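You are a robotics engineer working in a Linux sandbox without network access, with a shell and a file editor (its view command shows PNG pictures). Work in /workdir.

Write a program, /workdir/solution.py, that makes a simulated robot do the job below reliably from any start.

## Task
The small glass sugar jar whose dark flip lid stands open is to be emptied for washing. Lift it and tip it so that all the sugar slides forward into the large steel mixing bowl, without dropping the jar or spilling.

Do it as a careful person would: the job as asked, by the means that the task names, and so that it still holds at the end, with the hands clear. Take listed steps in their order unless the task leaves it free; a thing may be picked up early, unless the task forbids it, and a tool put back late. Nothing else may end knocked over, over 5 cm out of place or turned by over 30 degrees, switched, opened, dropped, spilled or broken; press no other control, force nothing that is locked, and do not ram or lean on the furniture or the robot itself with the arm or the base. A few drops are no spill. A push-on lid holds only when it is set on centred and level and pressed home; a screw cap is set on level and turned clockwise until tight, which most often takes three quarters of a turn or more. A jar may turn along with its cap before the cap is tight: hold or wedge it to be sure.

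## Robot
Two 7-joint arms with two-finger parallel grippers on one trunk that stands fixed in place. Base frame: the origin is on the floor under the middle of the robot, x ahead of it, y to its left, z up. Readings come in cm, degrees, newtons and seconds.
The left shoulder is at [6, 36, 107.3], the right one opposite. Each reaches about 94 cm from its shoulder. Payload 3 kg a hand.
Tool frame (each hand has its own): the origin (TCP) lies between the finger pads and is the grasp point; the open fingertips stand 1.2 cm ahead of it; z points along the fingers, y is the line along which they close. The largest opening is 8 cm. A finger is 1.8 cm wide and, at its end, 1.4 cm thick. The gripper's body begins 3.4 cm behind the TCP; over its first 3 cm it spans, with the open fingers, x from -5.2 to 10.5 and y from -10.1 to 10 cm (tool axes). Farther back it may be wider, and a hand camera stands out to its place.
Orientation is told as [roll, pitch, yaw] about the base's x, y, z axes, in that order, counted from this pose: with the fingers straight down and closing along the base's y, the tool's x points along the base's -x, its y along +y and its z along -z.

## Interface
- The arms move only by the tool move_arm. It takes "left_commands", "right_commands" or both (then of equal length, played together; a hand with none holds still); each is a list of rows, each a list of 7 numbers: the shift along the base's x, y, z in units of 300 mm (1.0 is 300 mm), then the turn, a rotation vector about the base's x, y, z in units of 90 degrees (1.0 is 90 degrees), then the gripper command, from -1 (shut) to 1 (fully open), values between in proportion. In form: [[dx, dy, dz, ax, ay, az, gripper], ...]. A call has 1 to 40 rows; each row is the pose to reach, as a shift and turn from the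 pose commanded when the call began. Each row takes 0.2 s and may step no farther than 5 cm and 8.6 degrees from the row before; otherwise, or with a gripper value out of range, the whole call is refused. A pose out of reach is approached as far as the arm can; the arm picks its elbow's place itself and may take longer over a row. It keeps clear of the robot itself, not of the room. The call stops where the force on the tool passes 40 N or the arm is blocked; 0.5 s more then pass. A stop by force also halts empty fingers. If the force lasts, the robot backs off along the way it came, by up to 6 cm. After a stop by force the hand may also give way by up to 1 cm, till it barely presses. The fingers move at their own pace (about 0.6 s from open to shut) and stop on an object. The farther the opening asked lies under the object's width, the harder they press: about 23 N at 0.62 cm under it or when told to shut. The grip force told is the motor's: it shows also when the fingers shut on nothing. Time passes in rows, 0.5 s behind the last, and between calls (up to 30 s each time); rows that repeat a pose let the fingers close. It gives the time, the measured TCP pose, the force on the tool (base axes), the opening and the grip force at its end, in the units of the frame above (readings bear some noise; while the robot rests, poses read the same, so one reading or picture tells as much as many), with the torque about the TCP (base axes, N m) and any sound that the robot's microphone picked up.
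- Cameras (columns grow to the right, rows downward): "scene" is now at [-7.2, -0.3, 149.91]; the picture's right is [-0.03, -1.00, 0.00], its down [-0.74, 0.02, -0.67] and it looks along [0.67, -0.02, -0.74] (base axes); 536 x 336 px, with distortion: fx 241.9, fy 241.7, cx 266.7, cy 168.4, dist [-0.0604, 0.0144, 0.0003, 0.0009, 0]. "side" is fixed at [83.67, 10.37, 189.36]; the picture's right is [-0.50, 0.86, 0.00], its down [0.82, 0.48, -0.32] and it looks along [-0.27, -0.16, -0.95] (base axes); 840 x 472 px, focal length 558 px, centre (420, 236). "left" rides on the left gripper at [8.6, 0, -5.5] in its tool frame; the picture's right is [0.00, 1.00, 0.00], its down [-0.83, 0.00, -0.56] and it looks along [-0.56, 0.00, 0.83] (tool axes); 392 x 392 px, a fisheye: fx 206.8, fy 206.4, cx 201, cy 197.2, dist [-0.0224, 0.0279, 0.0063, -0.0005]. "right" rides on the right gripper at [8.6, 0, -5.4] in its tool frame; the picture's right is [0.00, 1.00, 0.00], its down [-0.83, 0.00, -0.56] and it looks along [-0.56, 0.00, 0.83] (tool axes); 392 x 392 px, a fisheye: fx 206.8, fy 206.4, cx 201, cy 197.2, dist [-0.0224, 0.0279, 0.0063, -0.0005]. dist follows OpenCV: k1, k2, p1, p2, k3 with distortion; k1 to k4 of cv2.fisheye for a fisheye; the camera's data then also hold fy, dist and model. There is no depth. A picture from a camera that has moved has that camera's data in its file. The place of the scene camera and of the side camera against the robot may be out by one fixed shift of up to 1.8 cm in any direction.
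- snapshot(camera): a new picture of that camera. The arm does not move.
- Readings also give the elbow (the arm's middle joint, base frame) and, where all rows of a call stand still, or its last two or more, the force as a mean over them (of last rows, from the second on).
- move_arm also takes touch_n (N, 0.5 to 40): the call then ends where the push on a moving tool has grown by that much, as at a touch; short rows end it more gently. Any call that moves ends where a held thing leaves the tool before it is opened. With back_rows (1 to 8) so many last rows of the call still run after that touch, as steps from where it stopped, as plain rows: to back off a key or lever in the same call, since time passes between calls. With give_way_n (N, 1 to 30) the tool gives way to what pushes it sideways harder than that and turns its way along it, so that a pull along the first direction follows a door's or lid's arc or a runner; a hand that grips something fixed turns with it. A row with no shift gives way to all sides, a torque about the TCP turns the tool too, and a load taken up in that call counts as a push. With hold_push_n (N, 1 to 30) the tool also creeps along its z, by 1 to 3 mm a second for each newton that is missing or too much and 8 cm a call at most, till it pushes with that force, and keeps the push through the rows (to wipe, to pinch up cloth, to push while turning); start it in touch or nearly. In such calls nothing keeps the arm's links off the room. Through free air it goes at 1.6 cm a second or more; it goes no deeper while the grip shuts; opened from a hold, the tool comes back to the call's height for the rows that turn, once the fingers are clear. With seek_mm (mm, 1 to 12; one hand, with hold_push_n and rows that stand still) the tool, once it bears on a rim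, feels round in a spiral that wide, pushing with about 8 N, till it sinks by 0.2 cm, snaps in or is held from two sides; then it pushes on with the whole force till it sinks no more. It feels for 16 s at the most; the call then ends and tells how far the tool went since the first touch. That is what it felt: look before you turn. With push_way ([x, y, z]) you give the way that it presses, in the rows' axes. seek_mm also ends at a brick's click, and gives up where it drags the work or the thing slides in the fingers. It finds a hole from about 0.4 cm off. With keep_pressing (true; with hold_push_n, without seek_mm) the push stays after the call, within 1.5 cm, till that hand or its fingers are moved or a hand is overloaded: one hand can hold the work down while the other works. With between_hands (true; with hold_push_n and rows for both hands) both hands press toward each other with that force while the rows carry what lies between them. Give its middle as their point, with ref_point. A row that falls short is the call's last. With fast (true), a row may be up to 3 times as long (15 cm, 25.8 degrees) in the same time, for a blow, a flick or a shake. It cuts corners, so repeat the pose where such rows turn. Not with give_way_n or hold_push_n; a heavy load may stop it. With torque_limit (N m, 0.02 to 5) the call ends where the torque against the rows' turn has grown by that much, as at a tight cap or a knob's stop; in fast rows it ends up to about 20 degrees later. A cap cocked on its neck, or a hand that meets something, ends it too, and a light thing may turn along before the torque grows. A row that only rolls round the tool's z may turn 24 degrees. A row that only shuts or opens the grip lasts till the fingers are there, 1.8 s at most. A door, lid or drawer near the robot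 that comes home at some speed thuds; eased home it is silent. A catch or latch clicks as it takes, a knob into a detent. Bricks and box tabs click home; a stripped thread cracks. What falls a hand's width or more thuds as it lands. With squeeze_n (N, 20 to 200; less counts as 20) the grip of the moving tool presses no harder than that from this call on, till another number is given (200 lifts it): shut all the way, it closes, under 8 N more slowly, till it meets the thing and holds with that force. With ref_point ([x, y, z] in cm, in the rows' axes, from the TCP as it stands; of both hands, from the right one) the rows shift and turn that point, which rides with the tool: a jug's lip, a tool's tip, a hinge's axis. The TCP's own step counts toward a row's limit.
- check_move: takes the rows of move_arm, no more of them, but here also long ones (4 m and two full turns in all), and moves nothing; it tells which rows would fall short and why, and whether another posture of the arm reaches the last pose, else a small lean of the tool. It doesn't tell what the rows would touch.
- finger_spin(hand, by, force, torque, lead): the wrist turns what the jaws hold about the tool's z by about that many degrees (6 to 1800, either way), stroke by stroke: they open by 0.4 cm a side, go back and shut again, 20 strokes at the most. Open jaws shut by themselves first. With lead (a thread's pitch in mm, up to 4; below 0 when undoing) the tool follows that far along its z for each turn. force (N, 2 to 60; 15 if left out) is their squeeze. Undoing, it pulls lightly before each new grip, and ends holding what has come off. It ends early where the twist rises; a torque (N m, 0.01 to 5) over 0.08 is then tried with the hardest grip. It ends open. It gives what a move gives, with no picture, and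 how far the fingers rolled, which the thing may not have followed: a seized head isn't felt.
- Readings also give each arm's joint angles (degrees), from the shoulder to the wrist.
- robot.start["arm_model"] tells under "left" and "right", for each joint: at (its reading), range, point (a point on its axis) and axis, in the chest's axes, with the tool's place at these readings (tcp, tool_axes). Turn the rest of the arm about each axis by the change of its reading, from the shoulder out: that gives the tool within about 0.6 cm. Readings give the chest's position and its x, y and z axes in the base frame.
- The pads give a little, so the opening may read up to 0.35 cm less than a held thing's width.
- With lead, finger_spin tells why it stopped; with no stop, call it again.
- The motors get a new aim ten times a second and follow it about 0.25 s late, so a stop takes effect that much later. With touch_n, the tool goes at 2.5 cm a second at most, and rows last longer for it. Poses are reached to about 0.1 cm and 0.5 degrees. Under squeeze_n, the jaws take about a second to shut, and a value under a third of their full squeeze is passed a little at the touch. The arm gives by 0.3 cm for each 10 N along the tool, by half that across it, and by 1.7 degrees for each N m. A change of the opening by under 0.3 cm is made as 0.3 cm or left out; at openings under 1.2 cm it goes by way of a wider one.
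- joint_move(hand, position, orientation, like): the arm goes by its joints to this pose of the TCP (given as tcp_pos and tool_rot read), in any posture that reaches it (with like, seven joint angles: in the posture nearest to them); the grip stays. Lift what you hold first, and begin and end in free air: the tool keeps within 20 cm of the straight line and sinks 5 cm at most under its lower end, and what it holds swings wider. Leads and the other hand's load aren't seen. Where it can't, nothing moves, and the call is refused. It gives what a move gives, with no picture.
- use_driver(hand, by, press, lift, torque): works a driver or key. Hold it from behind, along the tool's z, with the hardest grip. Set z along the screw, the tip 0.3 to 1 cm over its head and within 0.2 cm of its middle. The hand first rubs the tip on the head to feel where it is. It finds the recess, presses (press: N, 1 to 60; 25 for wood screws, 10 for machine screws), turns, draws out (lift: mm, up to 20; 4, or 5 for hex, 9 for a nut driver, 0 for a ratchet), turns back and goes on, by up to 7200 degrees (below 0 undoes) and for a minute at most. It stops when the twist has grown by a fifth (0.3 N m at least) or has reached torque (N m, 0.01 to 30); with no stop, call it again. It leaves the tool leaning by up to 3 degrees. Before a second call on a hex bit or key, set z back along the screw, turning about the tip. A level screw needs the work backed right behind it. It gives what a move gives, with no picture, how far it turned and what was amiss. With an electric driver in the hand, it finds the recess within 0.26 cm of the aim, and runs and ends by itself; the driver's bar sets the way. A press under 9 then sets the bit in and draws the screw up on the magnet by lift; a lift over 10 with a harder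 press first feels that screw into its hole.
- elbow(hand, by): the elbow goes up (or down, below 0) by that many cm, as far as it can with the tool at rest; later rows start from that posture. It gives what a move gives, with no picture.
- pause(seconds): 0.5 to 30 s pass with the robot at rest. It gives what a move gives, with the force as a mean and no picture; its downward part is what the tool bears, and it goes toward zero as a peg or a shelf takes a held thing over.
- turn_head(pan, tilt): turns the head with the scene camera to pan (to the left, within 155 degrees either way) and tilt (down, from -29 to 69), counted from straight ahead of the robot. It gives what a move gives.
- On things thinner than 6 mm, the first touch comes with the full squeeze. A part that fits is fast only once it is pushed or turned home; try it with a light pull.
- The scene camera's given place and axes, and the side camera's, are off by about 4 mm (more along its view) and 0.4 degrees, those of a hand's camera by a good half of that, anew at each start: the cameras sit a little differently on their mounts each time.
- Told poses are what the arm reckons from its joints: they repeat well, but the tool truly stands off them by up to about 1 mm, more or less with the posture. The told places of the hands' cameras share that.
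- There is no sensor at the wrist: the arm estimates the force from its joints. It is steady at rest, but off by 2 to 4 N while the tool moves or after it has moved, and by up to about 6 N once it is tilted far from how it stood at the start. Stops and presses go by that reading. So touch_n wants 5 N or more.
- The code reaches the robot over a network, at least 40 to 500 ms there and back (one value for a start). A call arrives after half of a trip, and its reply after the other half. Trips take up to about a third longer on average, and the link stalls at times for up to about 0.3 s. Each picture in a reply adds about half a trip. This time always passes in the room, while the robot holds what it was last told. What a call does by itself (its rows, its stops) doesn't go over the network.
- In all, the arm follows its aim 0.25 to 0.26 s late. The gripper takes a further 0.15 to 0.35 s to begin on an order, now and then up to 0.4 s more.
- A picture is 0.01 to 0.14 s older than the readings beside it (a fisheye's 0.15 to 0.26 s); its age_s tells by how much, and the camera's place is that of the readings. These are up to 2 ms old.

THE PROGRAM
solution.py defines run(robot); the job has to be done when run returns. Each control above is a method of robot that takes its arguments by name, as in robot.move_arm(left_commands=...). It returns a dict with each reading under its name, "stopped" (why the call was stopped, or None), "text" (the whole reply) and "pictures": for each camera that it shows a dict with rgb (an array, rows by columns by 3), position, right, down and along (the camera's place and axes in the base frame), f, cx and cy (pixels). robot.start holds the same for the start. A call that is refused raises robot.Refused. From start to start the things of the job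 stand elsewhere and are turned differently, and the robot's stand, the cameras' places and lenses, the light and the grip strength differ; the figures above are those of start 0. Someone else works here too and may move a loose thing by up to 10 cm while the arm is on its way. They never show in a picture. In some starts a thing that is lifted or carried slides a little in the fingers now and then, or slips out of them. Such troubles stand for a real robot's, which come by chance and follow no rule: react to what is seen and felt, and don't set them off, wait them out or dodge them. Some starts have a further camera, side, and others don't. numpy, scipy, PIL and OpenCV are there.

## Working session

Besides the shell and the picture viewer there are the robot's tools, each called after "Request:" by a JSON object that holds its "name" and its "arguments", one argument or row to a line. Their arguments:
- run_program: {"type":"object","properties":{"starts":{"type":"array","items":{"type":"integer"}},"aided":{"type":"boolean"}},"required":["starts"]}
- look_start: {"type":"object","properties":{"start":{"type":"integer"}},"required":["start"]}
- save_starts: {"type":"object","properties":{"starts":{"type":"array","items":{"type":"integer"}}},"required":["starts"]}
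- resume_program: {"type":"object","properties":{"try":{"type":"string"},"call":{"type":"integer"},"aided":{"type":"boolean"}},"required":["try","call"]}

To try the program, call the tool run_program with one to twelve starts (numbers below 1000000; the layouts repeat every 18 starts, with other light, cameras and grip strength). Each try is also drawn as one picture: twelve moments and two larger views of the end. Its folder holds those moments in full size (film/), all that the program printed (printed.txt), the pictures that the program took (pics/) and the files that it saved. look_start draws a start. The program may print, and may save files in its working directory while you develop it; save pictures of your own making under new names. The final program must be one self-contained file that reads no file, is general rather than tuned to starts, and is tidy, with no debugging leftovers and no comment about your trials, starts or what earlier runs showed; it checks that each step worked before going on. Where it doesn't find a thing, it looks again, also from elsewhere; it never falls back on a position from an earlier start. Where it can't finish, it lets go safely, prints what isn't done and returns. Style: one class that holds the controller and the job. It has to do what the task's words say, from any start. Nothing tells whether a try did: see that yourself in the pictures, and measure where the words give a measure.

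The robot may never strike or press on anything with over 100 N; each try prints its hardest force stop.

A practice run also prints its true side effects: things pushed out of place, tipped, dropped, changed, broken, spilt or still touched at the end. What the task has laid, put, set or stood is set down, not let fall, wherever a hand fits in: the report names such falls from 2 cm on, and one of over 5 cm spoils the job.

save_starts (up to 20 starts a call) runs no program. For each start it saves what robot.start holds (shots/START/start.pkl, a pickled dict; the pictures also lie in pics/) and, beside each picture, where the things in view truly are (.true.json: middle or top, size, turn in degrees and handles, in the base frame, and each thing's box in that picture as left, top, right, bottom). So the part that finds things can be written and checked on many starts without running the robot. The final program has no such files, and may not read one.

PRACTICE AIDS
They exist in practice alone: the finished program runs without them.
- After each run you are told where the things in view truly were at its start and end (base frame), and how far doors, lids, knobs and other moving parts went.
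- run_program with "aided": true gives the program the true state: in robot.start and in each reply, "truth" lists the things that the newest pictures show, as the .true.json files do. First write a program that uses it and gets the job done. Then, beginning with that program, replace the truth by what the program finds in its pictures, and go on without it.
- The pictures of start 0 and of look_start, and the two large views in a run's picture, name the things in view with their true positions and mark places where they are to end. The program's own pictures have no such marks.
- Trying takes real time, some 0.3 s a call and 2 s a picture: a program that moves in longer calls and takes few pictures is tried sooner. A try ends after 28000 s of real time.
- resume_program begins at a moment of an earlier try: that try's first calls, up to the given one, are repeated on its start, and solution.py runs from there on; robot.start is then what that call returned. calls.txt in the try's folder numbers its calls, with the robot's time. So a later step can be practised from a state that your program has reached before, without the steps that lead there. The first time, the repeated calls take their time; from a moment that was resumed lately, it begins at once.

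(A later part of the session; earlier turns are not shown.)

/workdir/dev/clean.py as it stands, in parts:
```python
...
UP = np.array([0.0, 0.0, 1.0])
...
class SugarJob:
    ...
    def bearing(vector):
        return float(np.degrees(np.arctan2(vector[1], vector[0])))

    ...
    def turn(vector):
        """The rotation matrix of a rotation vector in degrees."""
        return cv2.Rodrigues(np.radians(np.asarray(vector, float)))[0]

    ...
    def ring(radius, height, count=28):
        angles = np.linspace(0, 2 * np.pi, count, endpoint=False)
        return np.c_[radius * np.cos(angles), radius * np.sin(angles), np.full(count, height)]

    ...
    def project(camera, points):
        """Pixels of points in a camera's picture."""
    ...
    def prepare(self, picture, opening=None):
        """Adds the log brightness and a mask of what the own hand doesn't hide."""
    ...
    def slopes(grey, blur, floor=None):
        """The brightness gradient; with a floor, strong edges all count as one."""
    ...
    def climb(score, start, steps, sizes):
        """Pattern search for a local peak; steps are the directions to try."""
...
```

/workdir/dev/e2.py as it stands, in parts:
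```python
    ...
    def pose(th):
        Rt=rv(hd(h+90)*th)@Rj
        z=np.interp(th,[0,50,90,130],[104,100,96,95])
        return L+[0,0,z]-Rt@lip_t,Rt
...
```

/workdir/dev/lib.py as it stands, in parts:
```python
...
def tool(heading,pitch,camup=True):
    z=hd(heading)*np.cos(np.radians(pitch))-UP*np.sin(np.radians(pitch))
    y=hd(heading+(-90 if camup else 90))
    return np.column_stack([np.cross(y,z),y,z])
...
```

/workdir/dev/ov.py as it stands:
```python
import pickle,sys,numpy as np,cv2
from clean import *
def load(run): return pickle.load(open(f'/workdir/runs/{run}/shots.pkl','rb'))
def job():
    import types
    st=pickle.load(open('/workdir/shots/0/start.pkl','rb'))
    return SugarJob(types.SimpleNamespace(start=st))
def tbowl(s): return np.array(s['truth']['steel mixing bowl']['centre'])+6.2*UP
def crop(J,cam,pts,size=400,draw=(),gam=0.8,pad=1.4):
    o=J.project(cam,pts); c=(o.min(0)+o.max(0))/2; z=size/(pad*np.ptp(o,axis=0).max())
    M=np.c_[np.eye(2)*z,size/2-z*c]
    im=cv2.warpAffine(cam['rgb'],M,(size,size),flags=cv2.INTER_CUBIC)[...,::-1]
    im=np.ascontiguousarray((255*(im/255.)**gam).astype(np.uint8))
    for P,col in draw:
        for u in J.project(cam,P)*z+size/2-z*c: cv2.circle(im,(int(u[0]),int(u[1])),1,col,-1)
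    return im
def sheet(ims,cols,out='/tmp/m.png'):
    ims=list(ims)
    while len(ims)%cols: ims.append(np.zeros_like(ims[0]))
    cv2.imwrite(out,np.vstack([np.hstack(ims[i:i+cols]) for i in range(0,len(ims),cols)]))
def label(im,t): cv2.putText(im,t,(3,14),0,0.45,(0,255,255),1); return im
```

View /tmp/m.png

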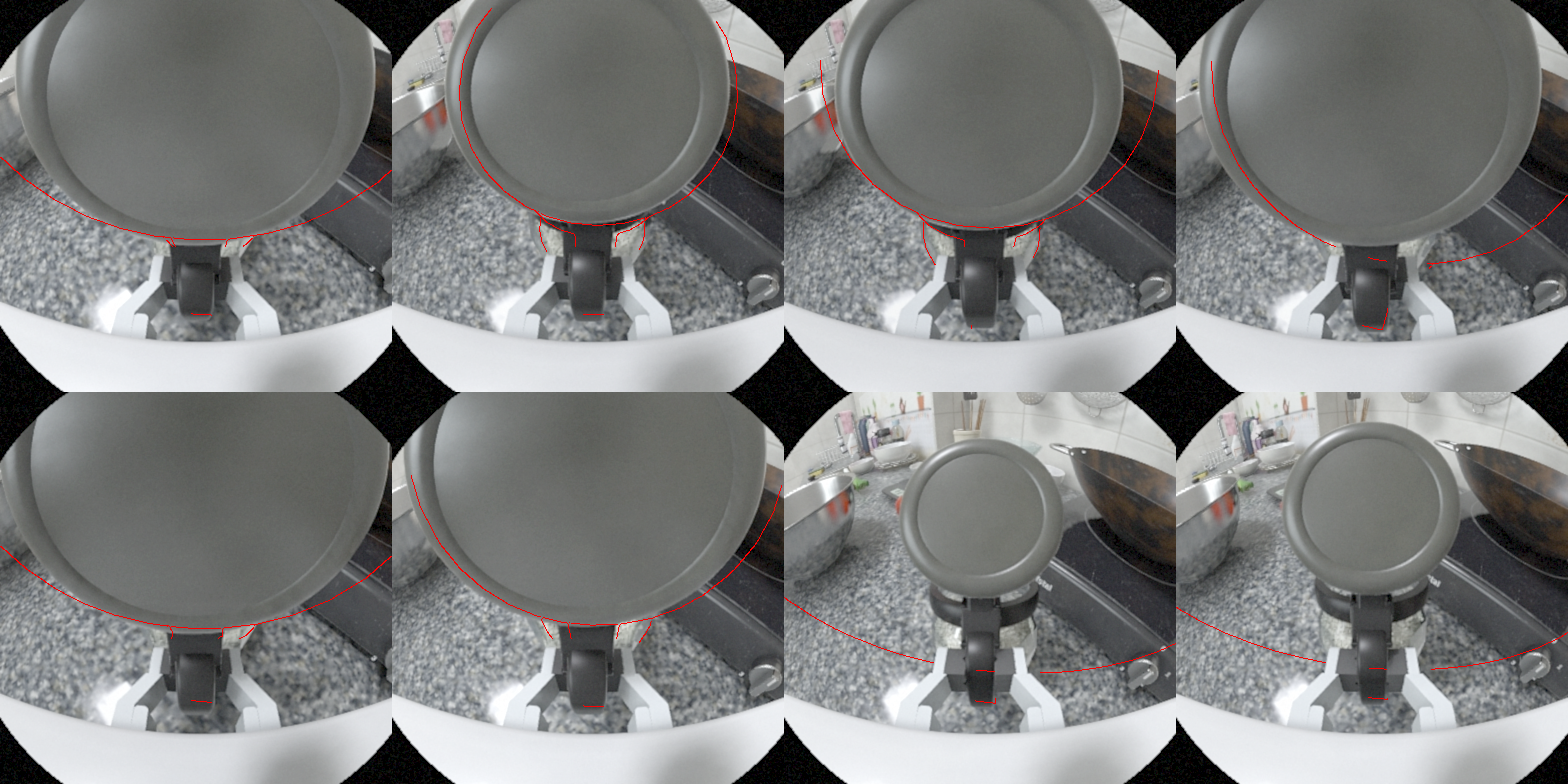

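```bash
cd /workdir/dev; cat > t_lid.py <<'E'
from ov import *
import time
J=job(); np.set_printoptions(precision=2,suppress=True)
def tpose(s):
    t=s['truth']['glass sugar jar']; A=J.turn(UP*t['yaw'])@J.turn([0,-t['tilt'],0]); return np.array(t['centre'])-A@[1.65,0,4.5],A
data=[]
for run in ('008_start1','007_start1','006_start4','006_start0'):
    for s in load(run):
        t=s['truth'].get('glass sugar jar'); 
        if s['name']!='right' or 'yaw' not in t or t['tilt']>0 or s['truth']['sugar jar lid']['now']<84.5: continue
        P,A=tpose(s); e=(np.array(s['cam']['position'])-P)@A
        if e[0]>6 and abs(e[1])<4 and np.linalg.norm(e)<25:
            cam=J.prepare(s['cam'],s['opening']); cam['sl']={b:J.slopes(cam['grey'],b,0.03) for b in (1.2,3.0)}
            data.append((run,cam,(P,A),e))
print(len(data),[ (d[0][4:],d[3].round(1)) for d in data])
lean=J.turn([0,85,0])
def cs(cam,pose,R,h,zc,blur,off=np.zeros(3)):
    pts=(J.ring(R,h,72)@lean.T+(3.78,0,zc)+off)@pose[1].T+pose[0]
    px=J.project(cam,pts); al=np.roll(px,-1,0)-np.roll(px,1,0); al/=np.linalg.norm(al,axis=1,keepdims=True)
    p=px[None].astype(np.float32)
    g=cv2.remap(cam['sl'][blur],p[...,0],p[...,1],1)[0]; seen=cv2.remap(cam['clear'],p[...,0],p[...,1],1)[0]
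    v=abs(g[:,0]*al[:,1]-g[:,1]*al[:,0])-abs(g[:,0]*al[:,0]+g[:,1]*al[:,1])
    return (v*seen).sum()/max(seen.sum(),30)
for run in ('008_start1','006_start4','006_start0'):
  D=[d for d in data if d[0][4:]==run[4:]]
  for p0 in ((4.15,1.4,13,0),(3.2,2.1,13,0)):
    best=None
    for dR in (-.2,0,.2):
      for dh in (-.4,0,.4):
        p=np.array(p0)+(dR,dh,0,0)
        for blur,sz in ((3.0,(.1,)),(1.2,(.05,.02))):
            p,sc=J.climb(lambda q:np.mean([cs(d[1],d[2],q[0],q[1],q[2],blur,np.array([0,q[3],0])) for d in D]),p,list(np.eye(4))+[(1,-1,0,0)],sz)
        if best is None or sc>best[1]: best=p,sc
    print(run,best)
E
python3 t_lid.py
```

```text
15 [('start1', array([ 8.9, -0.1, 15. ])), ('start1', array([ 8.9, -0. , 15. ])), ('start1', array([ 8.5, -0. , 15. ])), ('start1', array([ 8.5,  0. , 15. ])), ('start1', array([ 8.1, -0.1, 14.8])), ('start1', array([ 8.3, -0.1, 14.9])), ('start1', array([ 8.7, -0. , 14.4])), ('start1', array([ 8.7, -0.2, 14.5])), ('start1', array([ 8.7, -0.2, 14.4])), ('start1', array([ 9.3, -0. , 15. ])), ('start1', array([ 9.4, -0.2, 15. ])), ('start1', array([10.3, -0. , 15.9])), ('start1', array([10.3, -0. , 15.9])), ('start4', array([ 9.6, -0.7, 15.2])), ('start4', array([ 9.5, -0.8, 15.2]))]
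008_start1 (array([ 3.87,  1.7 , 13.  , -0.2 ]), np.float64(0.73457403723592))
008_start1 (array([ 3.51,  1.86, 12.97,  0.  ]), np.float64(0.6546464733176993))
006_start4 (array([ 4.38,  1.27, 12.92,  0.1 ]), np.float64(0.7726930698084434))
006_start4 (array([ 4.15,  1.5 , 13.  ,  0.08]), np.float64(0.769424166154831))
006_start0 (array([ 3.95,  1.  , 13.  ,  0.  ]), np.float64(nan))
006_start0 (array([ 3. ,  1.7, 13. ,  0. ]), np.float64(nan))
numpy/_core/fromnumeric.py:3860: RuntimeWarning: Mean of empty slice.
  return _methods._mean(a, axis=axis, dtype=dtype,
numpy/_core/_methods.py:144: RuntimeWarning: invalid value encountered in scalar divide
  ret = ret.dtype.type(ret / rcount)
```

```bash
cd /workdir/dev; python3 - <<'E'
exec(open('t_lid.py').read().split('for run in (\'008_start1\',\'006_start4\',\'006_start0\')')[0])
ims=[]
extra=[]
for run in ('006_start4','006_start0','008_start1'):
    for s in load(run):
        t=s['truth'].get('glass sugar jar')
        if s['name']!='right' or 'yaw' not in t or t['tilt']>0: continue
        P,A=tpose(s); e=(np.array(s['cam']['position'])-P)@A
        if 12<e[0]<22 and abs(e[1])<4 and e[2]<25: extra.append((run,J.prepare(s['cam'],s['opening']),(P,A),e))
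print([(d[0],d[3]) for d in extra])
for d in [data[0],data[6],data[11],data[13],extra[0],extra[1]]:
    pose=d[2]; C=lambda R,h:(J.ring(R,h,60)@lean.T+(3.78,0,13))@pose[1].T+pose[0]
    ims.append(crop(J,d[1],C(4.2,1.5),500,[(C(4.2,1.5),(0,0,255)),(C(3.2,2.2),(0,255,0))],0.55,1.15))
sheet(ims,3)
E
```

```text
15 [('start1', array([ 8.9, -0.1, 15. ])), ('start1', array([ 8.9, -0. , 15. ])), ('start1', array([ 8.5, -0. , 15. ])), ('start1', array([ 8.5,  0. , 15. ])), ('start1', array([ 8.1, -0.1, 14.8])), ('start1', array([ 8.3, -0.1, 14.9])), ('start1', array([ 8.7, -0. , 14.4])), ('start1', array([ 8.7, -0.2, 14.5])), ('start1', array([ 8.7, -0.2, 14.4])), ('start1', array([ 9.3, -0. , 15. ])), ('start1', array([ 9.4, -0.2, 15. ])), ('start1', array([10.3, -0. , 15.9])), ('start1', array([10.3, -0. , 15.9])), ('start4', array([ 9.6, -0.7, 15.2])), ('start4', array([ 9.5, -0.8, 15.2]))]
[('006_start4', array([16.61, -0.83, 20.26])), ('006_start0', array([17.01,  0.38, 19.56])), ('006_start0', array([17.07, -0.27, 19.83])), ('006_start0', array([17.02, -0.25, 19.73])), ('006_start0', array([17.07,  0.16, 19.61]))]
```

View /tmp/m.png

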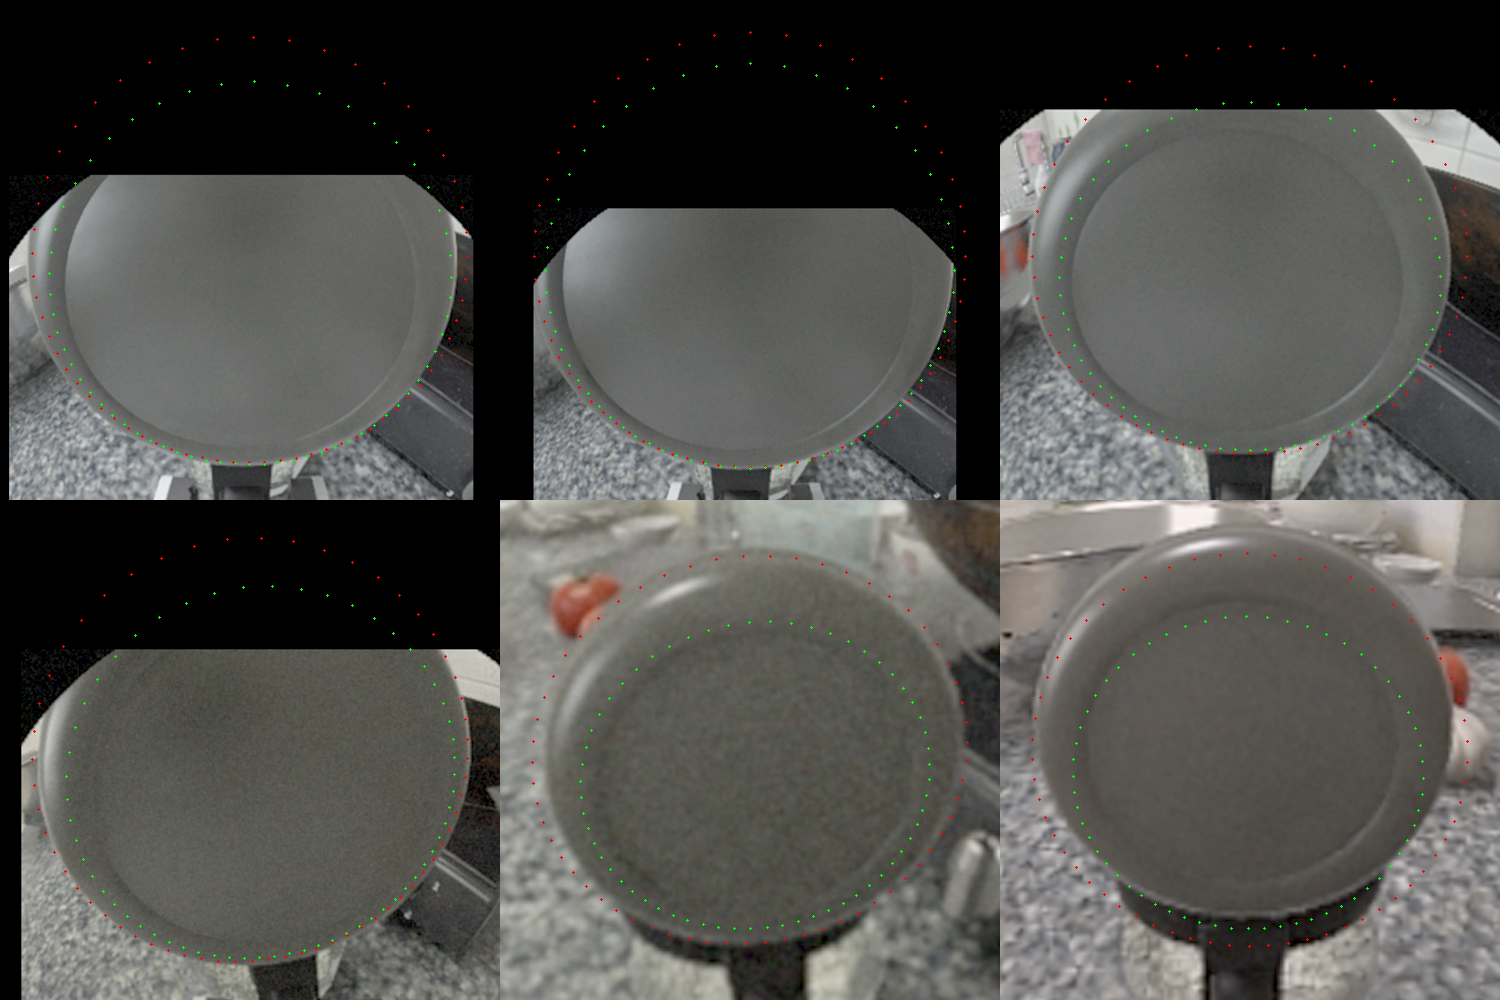

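```bash
cd /workdir/dev; cat > t_held.py <<'E'
from ov import *
import time,itertools
J=job(); ims=[]
G=np.array([5.5,0,4.8])
np.set_printoptions(precision=1,suppress=True)
LIDRING=J.ring(3.9,1.7,72)@J.turn([0,85,0]).T+(3.78,0,13)
TOOL=J.axes(180,15,camera_up=True)
def held_of(p):
    axes=TOOL.T@J.turn([0,-p[0],p[2]])
    return -axes@(G+p[1]*UP),axes
def fit(cam,tool,start):
    fields={b:J.slopes(cam['grey'],b,0.04) for b in (1.5,4.0)}
    def score(p,blur):
        pos,ax=held_of(p)
        px=J.project(cam,(LIDRING@ax.T+pos)@tool[1].T+tool[0]).astype(np.float32)
        al=np.roll(px,-1,0)-np.roll(px,1,0); al/=np.linalg.norm(al,axis=1,keepdims=True)
        g=cv2.remap(fields[blur],px[None],None,1)[0]; seen=cv2.remap(cam['clear'],px[None],None,1)[0]
        v=abs(g[:,0]*al[:,1]-g[:,1]*al[:,0])-abs((g*al).sum(1))
        return (v*seen).sum()/max(seen.sum(),30)
    grid=list(itertools.product(np.r_[-6:12:1.5,12:50:3],np.arange(-1,2.1,0.5),(-10,-5,0,5,10)))
    grid.sort(key=lambda p:-score(p,4.0))
    res=[]
    for p in grid[:6]:
        res.append(J.climb(lambda q:score(q,1.5),p,[(3,0,0),(0,0.6,0),(0,0,6),(3,0.6,0)],(0.4,0.2,0.1)))
    return max(res,key=lambda r:r[1])
for run in ('008_start1','007_start1','006_start4'):
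  for s in load(run)[1:]:
    if s['name']!='right' or s['opening']>2 or s['opening']<1: continue
    cam=J.prepare(s['cam'],s['opening']); t=s['truth']['glass sugar jar']; tool=s['tool']
    t0=time.process_time()
    p,sc=fit(cam,tool,None); pos,ax=held_of(p)
    c=(pos+ax@[1.65,0,4.5])@tool[1].T+tool[0]; B=J.turn(UP*J.bearing(-tool[1][:,2]))
    print(run,p,'%.2f'%sc,'centre err',(c-t['centre'])@B,'tilt',t['tilt'],'lid',s['truth']['sugar jar lid']['now'],'%.2fs'%(time.process_time()-t0))
for s in load('006_start0')[3:8]+load('006_start4')[4:7]:
    if s['name']=='right': print('none',fit(J.prepare(s['cam'],s['opening']),s['tool'],None))
E
python3 t_held.py
```

```text
008_start1 [2.7 0.2 2.4] 0.75 centre err [ 0.4 -0.2  0.1] tilt 0 lid 85.0 0.10s
008_start1 [14.7  0.1 -1.2] 0.72 centre err [ 0.3  0.1 -0. ] tilt 10 lid 85.0 0.09s
008_start1 [0.  0.7 0.6] 0.77 centre err [-0.1 -0.  -0.1] tilt 0 lid 85.0 0.09s
008_start1 [2.1 0.6 3. ] 0.71 centre err [-0.  -0.2 -0. ] tilt 3 lid 85.0 0.09s
008_start1 [11.4  0.5  3.8] 0.78 centre err [-0.  -0.3 -0.1] tilt 11 lid 85.0 0.08s
008_start1 [-2.4  0.7  2. ] 0.82 centre err [-0.4 -0.1 -0.1] tilt 0 lid 85.0 0.09s
008_start1 [-2.1  0.6  2.4] 0.81 centre err [-0.3 -0.2  0. ] tilt 1 lid 85.0 0.08s
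008_start1 [5.4 0.6 0. ] 0.69 centre err [-0.3 -0.  -0.3] tilt 6 lid 85.0 0.08s
008_start1 [1.2 0.  2.4] 0.74 centre err [ 0.1 -0.2 -0.1] tilt 0 lid 85.0 0.09s
008_start1 [1.5 0.  3. ] 0.72 centre err [ 0.1 -0.2 -0.1] tilt 0 lid 85.0 0.09s
008_start1 [ 3.3 -0.1  3.2] 0.75 centre err [ 0.1 -0.2  0.1] tilt 2 lid 85.0 0.08s
008_start1 [15.3  0.5  5. ] 0.66 centre err [ 2.  -0.3 -0. ] tilt 0 lid 85.0 0.08s
008_start1 [21.9  0.6 -1.8] 0.69 centre err [ 2.1  0.  -0.2] tilt 4 lid 85.0 0.09s
008_start1 [51.   0.5  5. ] 0.66 centre err [ 2.5 -0.4  0.4] tilt 25 lid 76.8 0.09s
008_start1 [21.3  0.  -3.8] 0.64 centre err [ 1.9  0.3 -0.3] tilt 0 lid 77.2 0.09s
008_start1 [26.4  0.1 -1.8] 0.72 centre err [ 1.9  0.  -0.2] tilt 6 lid 77.2 0.09s
008_start1 [49.2 -0.2  5.6] 0.69 centre err [ 2.  -0.2  0.3] tilt 21 lid 77.0 0.09s
008_start1 [26.1  0.   6.2] 0.69 centre err [ 1.7 -0.4 -0.9] tilt 0 lid 77.1 0.09s
008_start1 [25.8  0.1 -0.6] 0.68 centre err [ 1.6  0.1 -0.3] tilt 7 lid 77.1 0.09s
008_start1 [47.4 -0.1  2.4] 0.68 centre err [1.6 0.2 0.5] tilt 25 lid 76.5 0.09s
008_start1 [7.2 1.1 4.4] 0.70 centre err [ 0.4 -0.3 -0.4] tilt 0 lid 76.5 0.09s
008_start1 [15.3  0.8 -0.6] 0.70 centre err [ 0.5  0.  -0.4] tilt 5 lid 76.5 0.09s
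008_start1 [52.5  0.1 12.4] 0.39 centre err [ 0.6 -0.7  0.1] tilt 44 lid 73.9 0.09s
006_start4 [-5.4  0.2  1.2] 0.36 centre err [0.6 2.1 0.9] tilt 0 lid 85.0 0.08s
none (array([ 5.1, -0.1, -0.6]), np.float64(0.32378087392667443))
none (array([  2.1,  -0.4, -10. ]), np.float64(0.3420822885301378))
none (array([-3.9, -0.6,  0. ]), np.float32(0.42309698))
none (array([ 0.3, -0.2, -4.4]), np.float64(0.4052700996398926))
none (array([-2.4,  0.1, -9.4]), np.float64(0.22148727046118843))
none (array([50.4,  1.7, -2.6]), np.float64(0.3125895659128825))
none (array([ 9.9,  0.1, 11.2]), np.float64(0.57134429444658))
```

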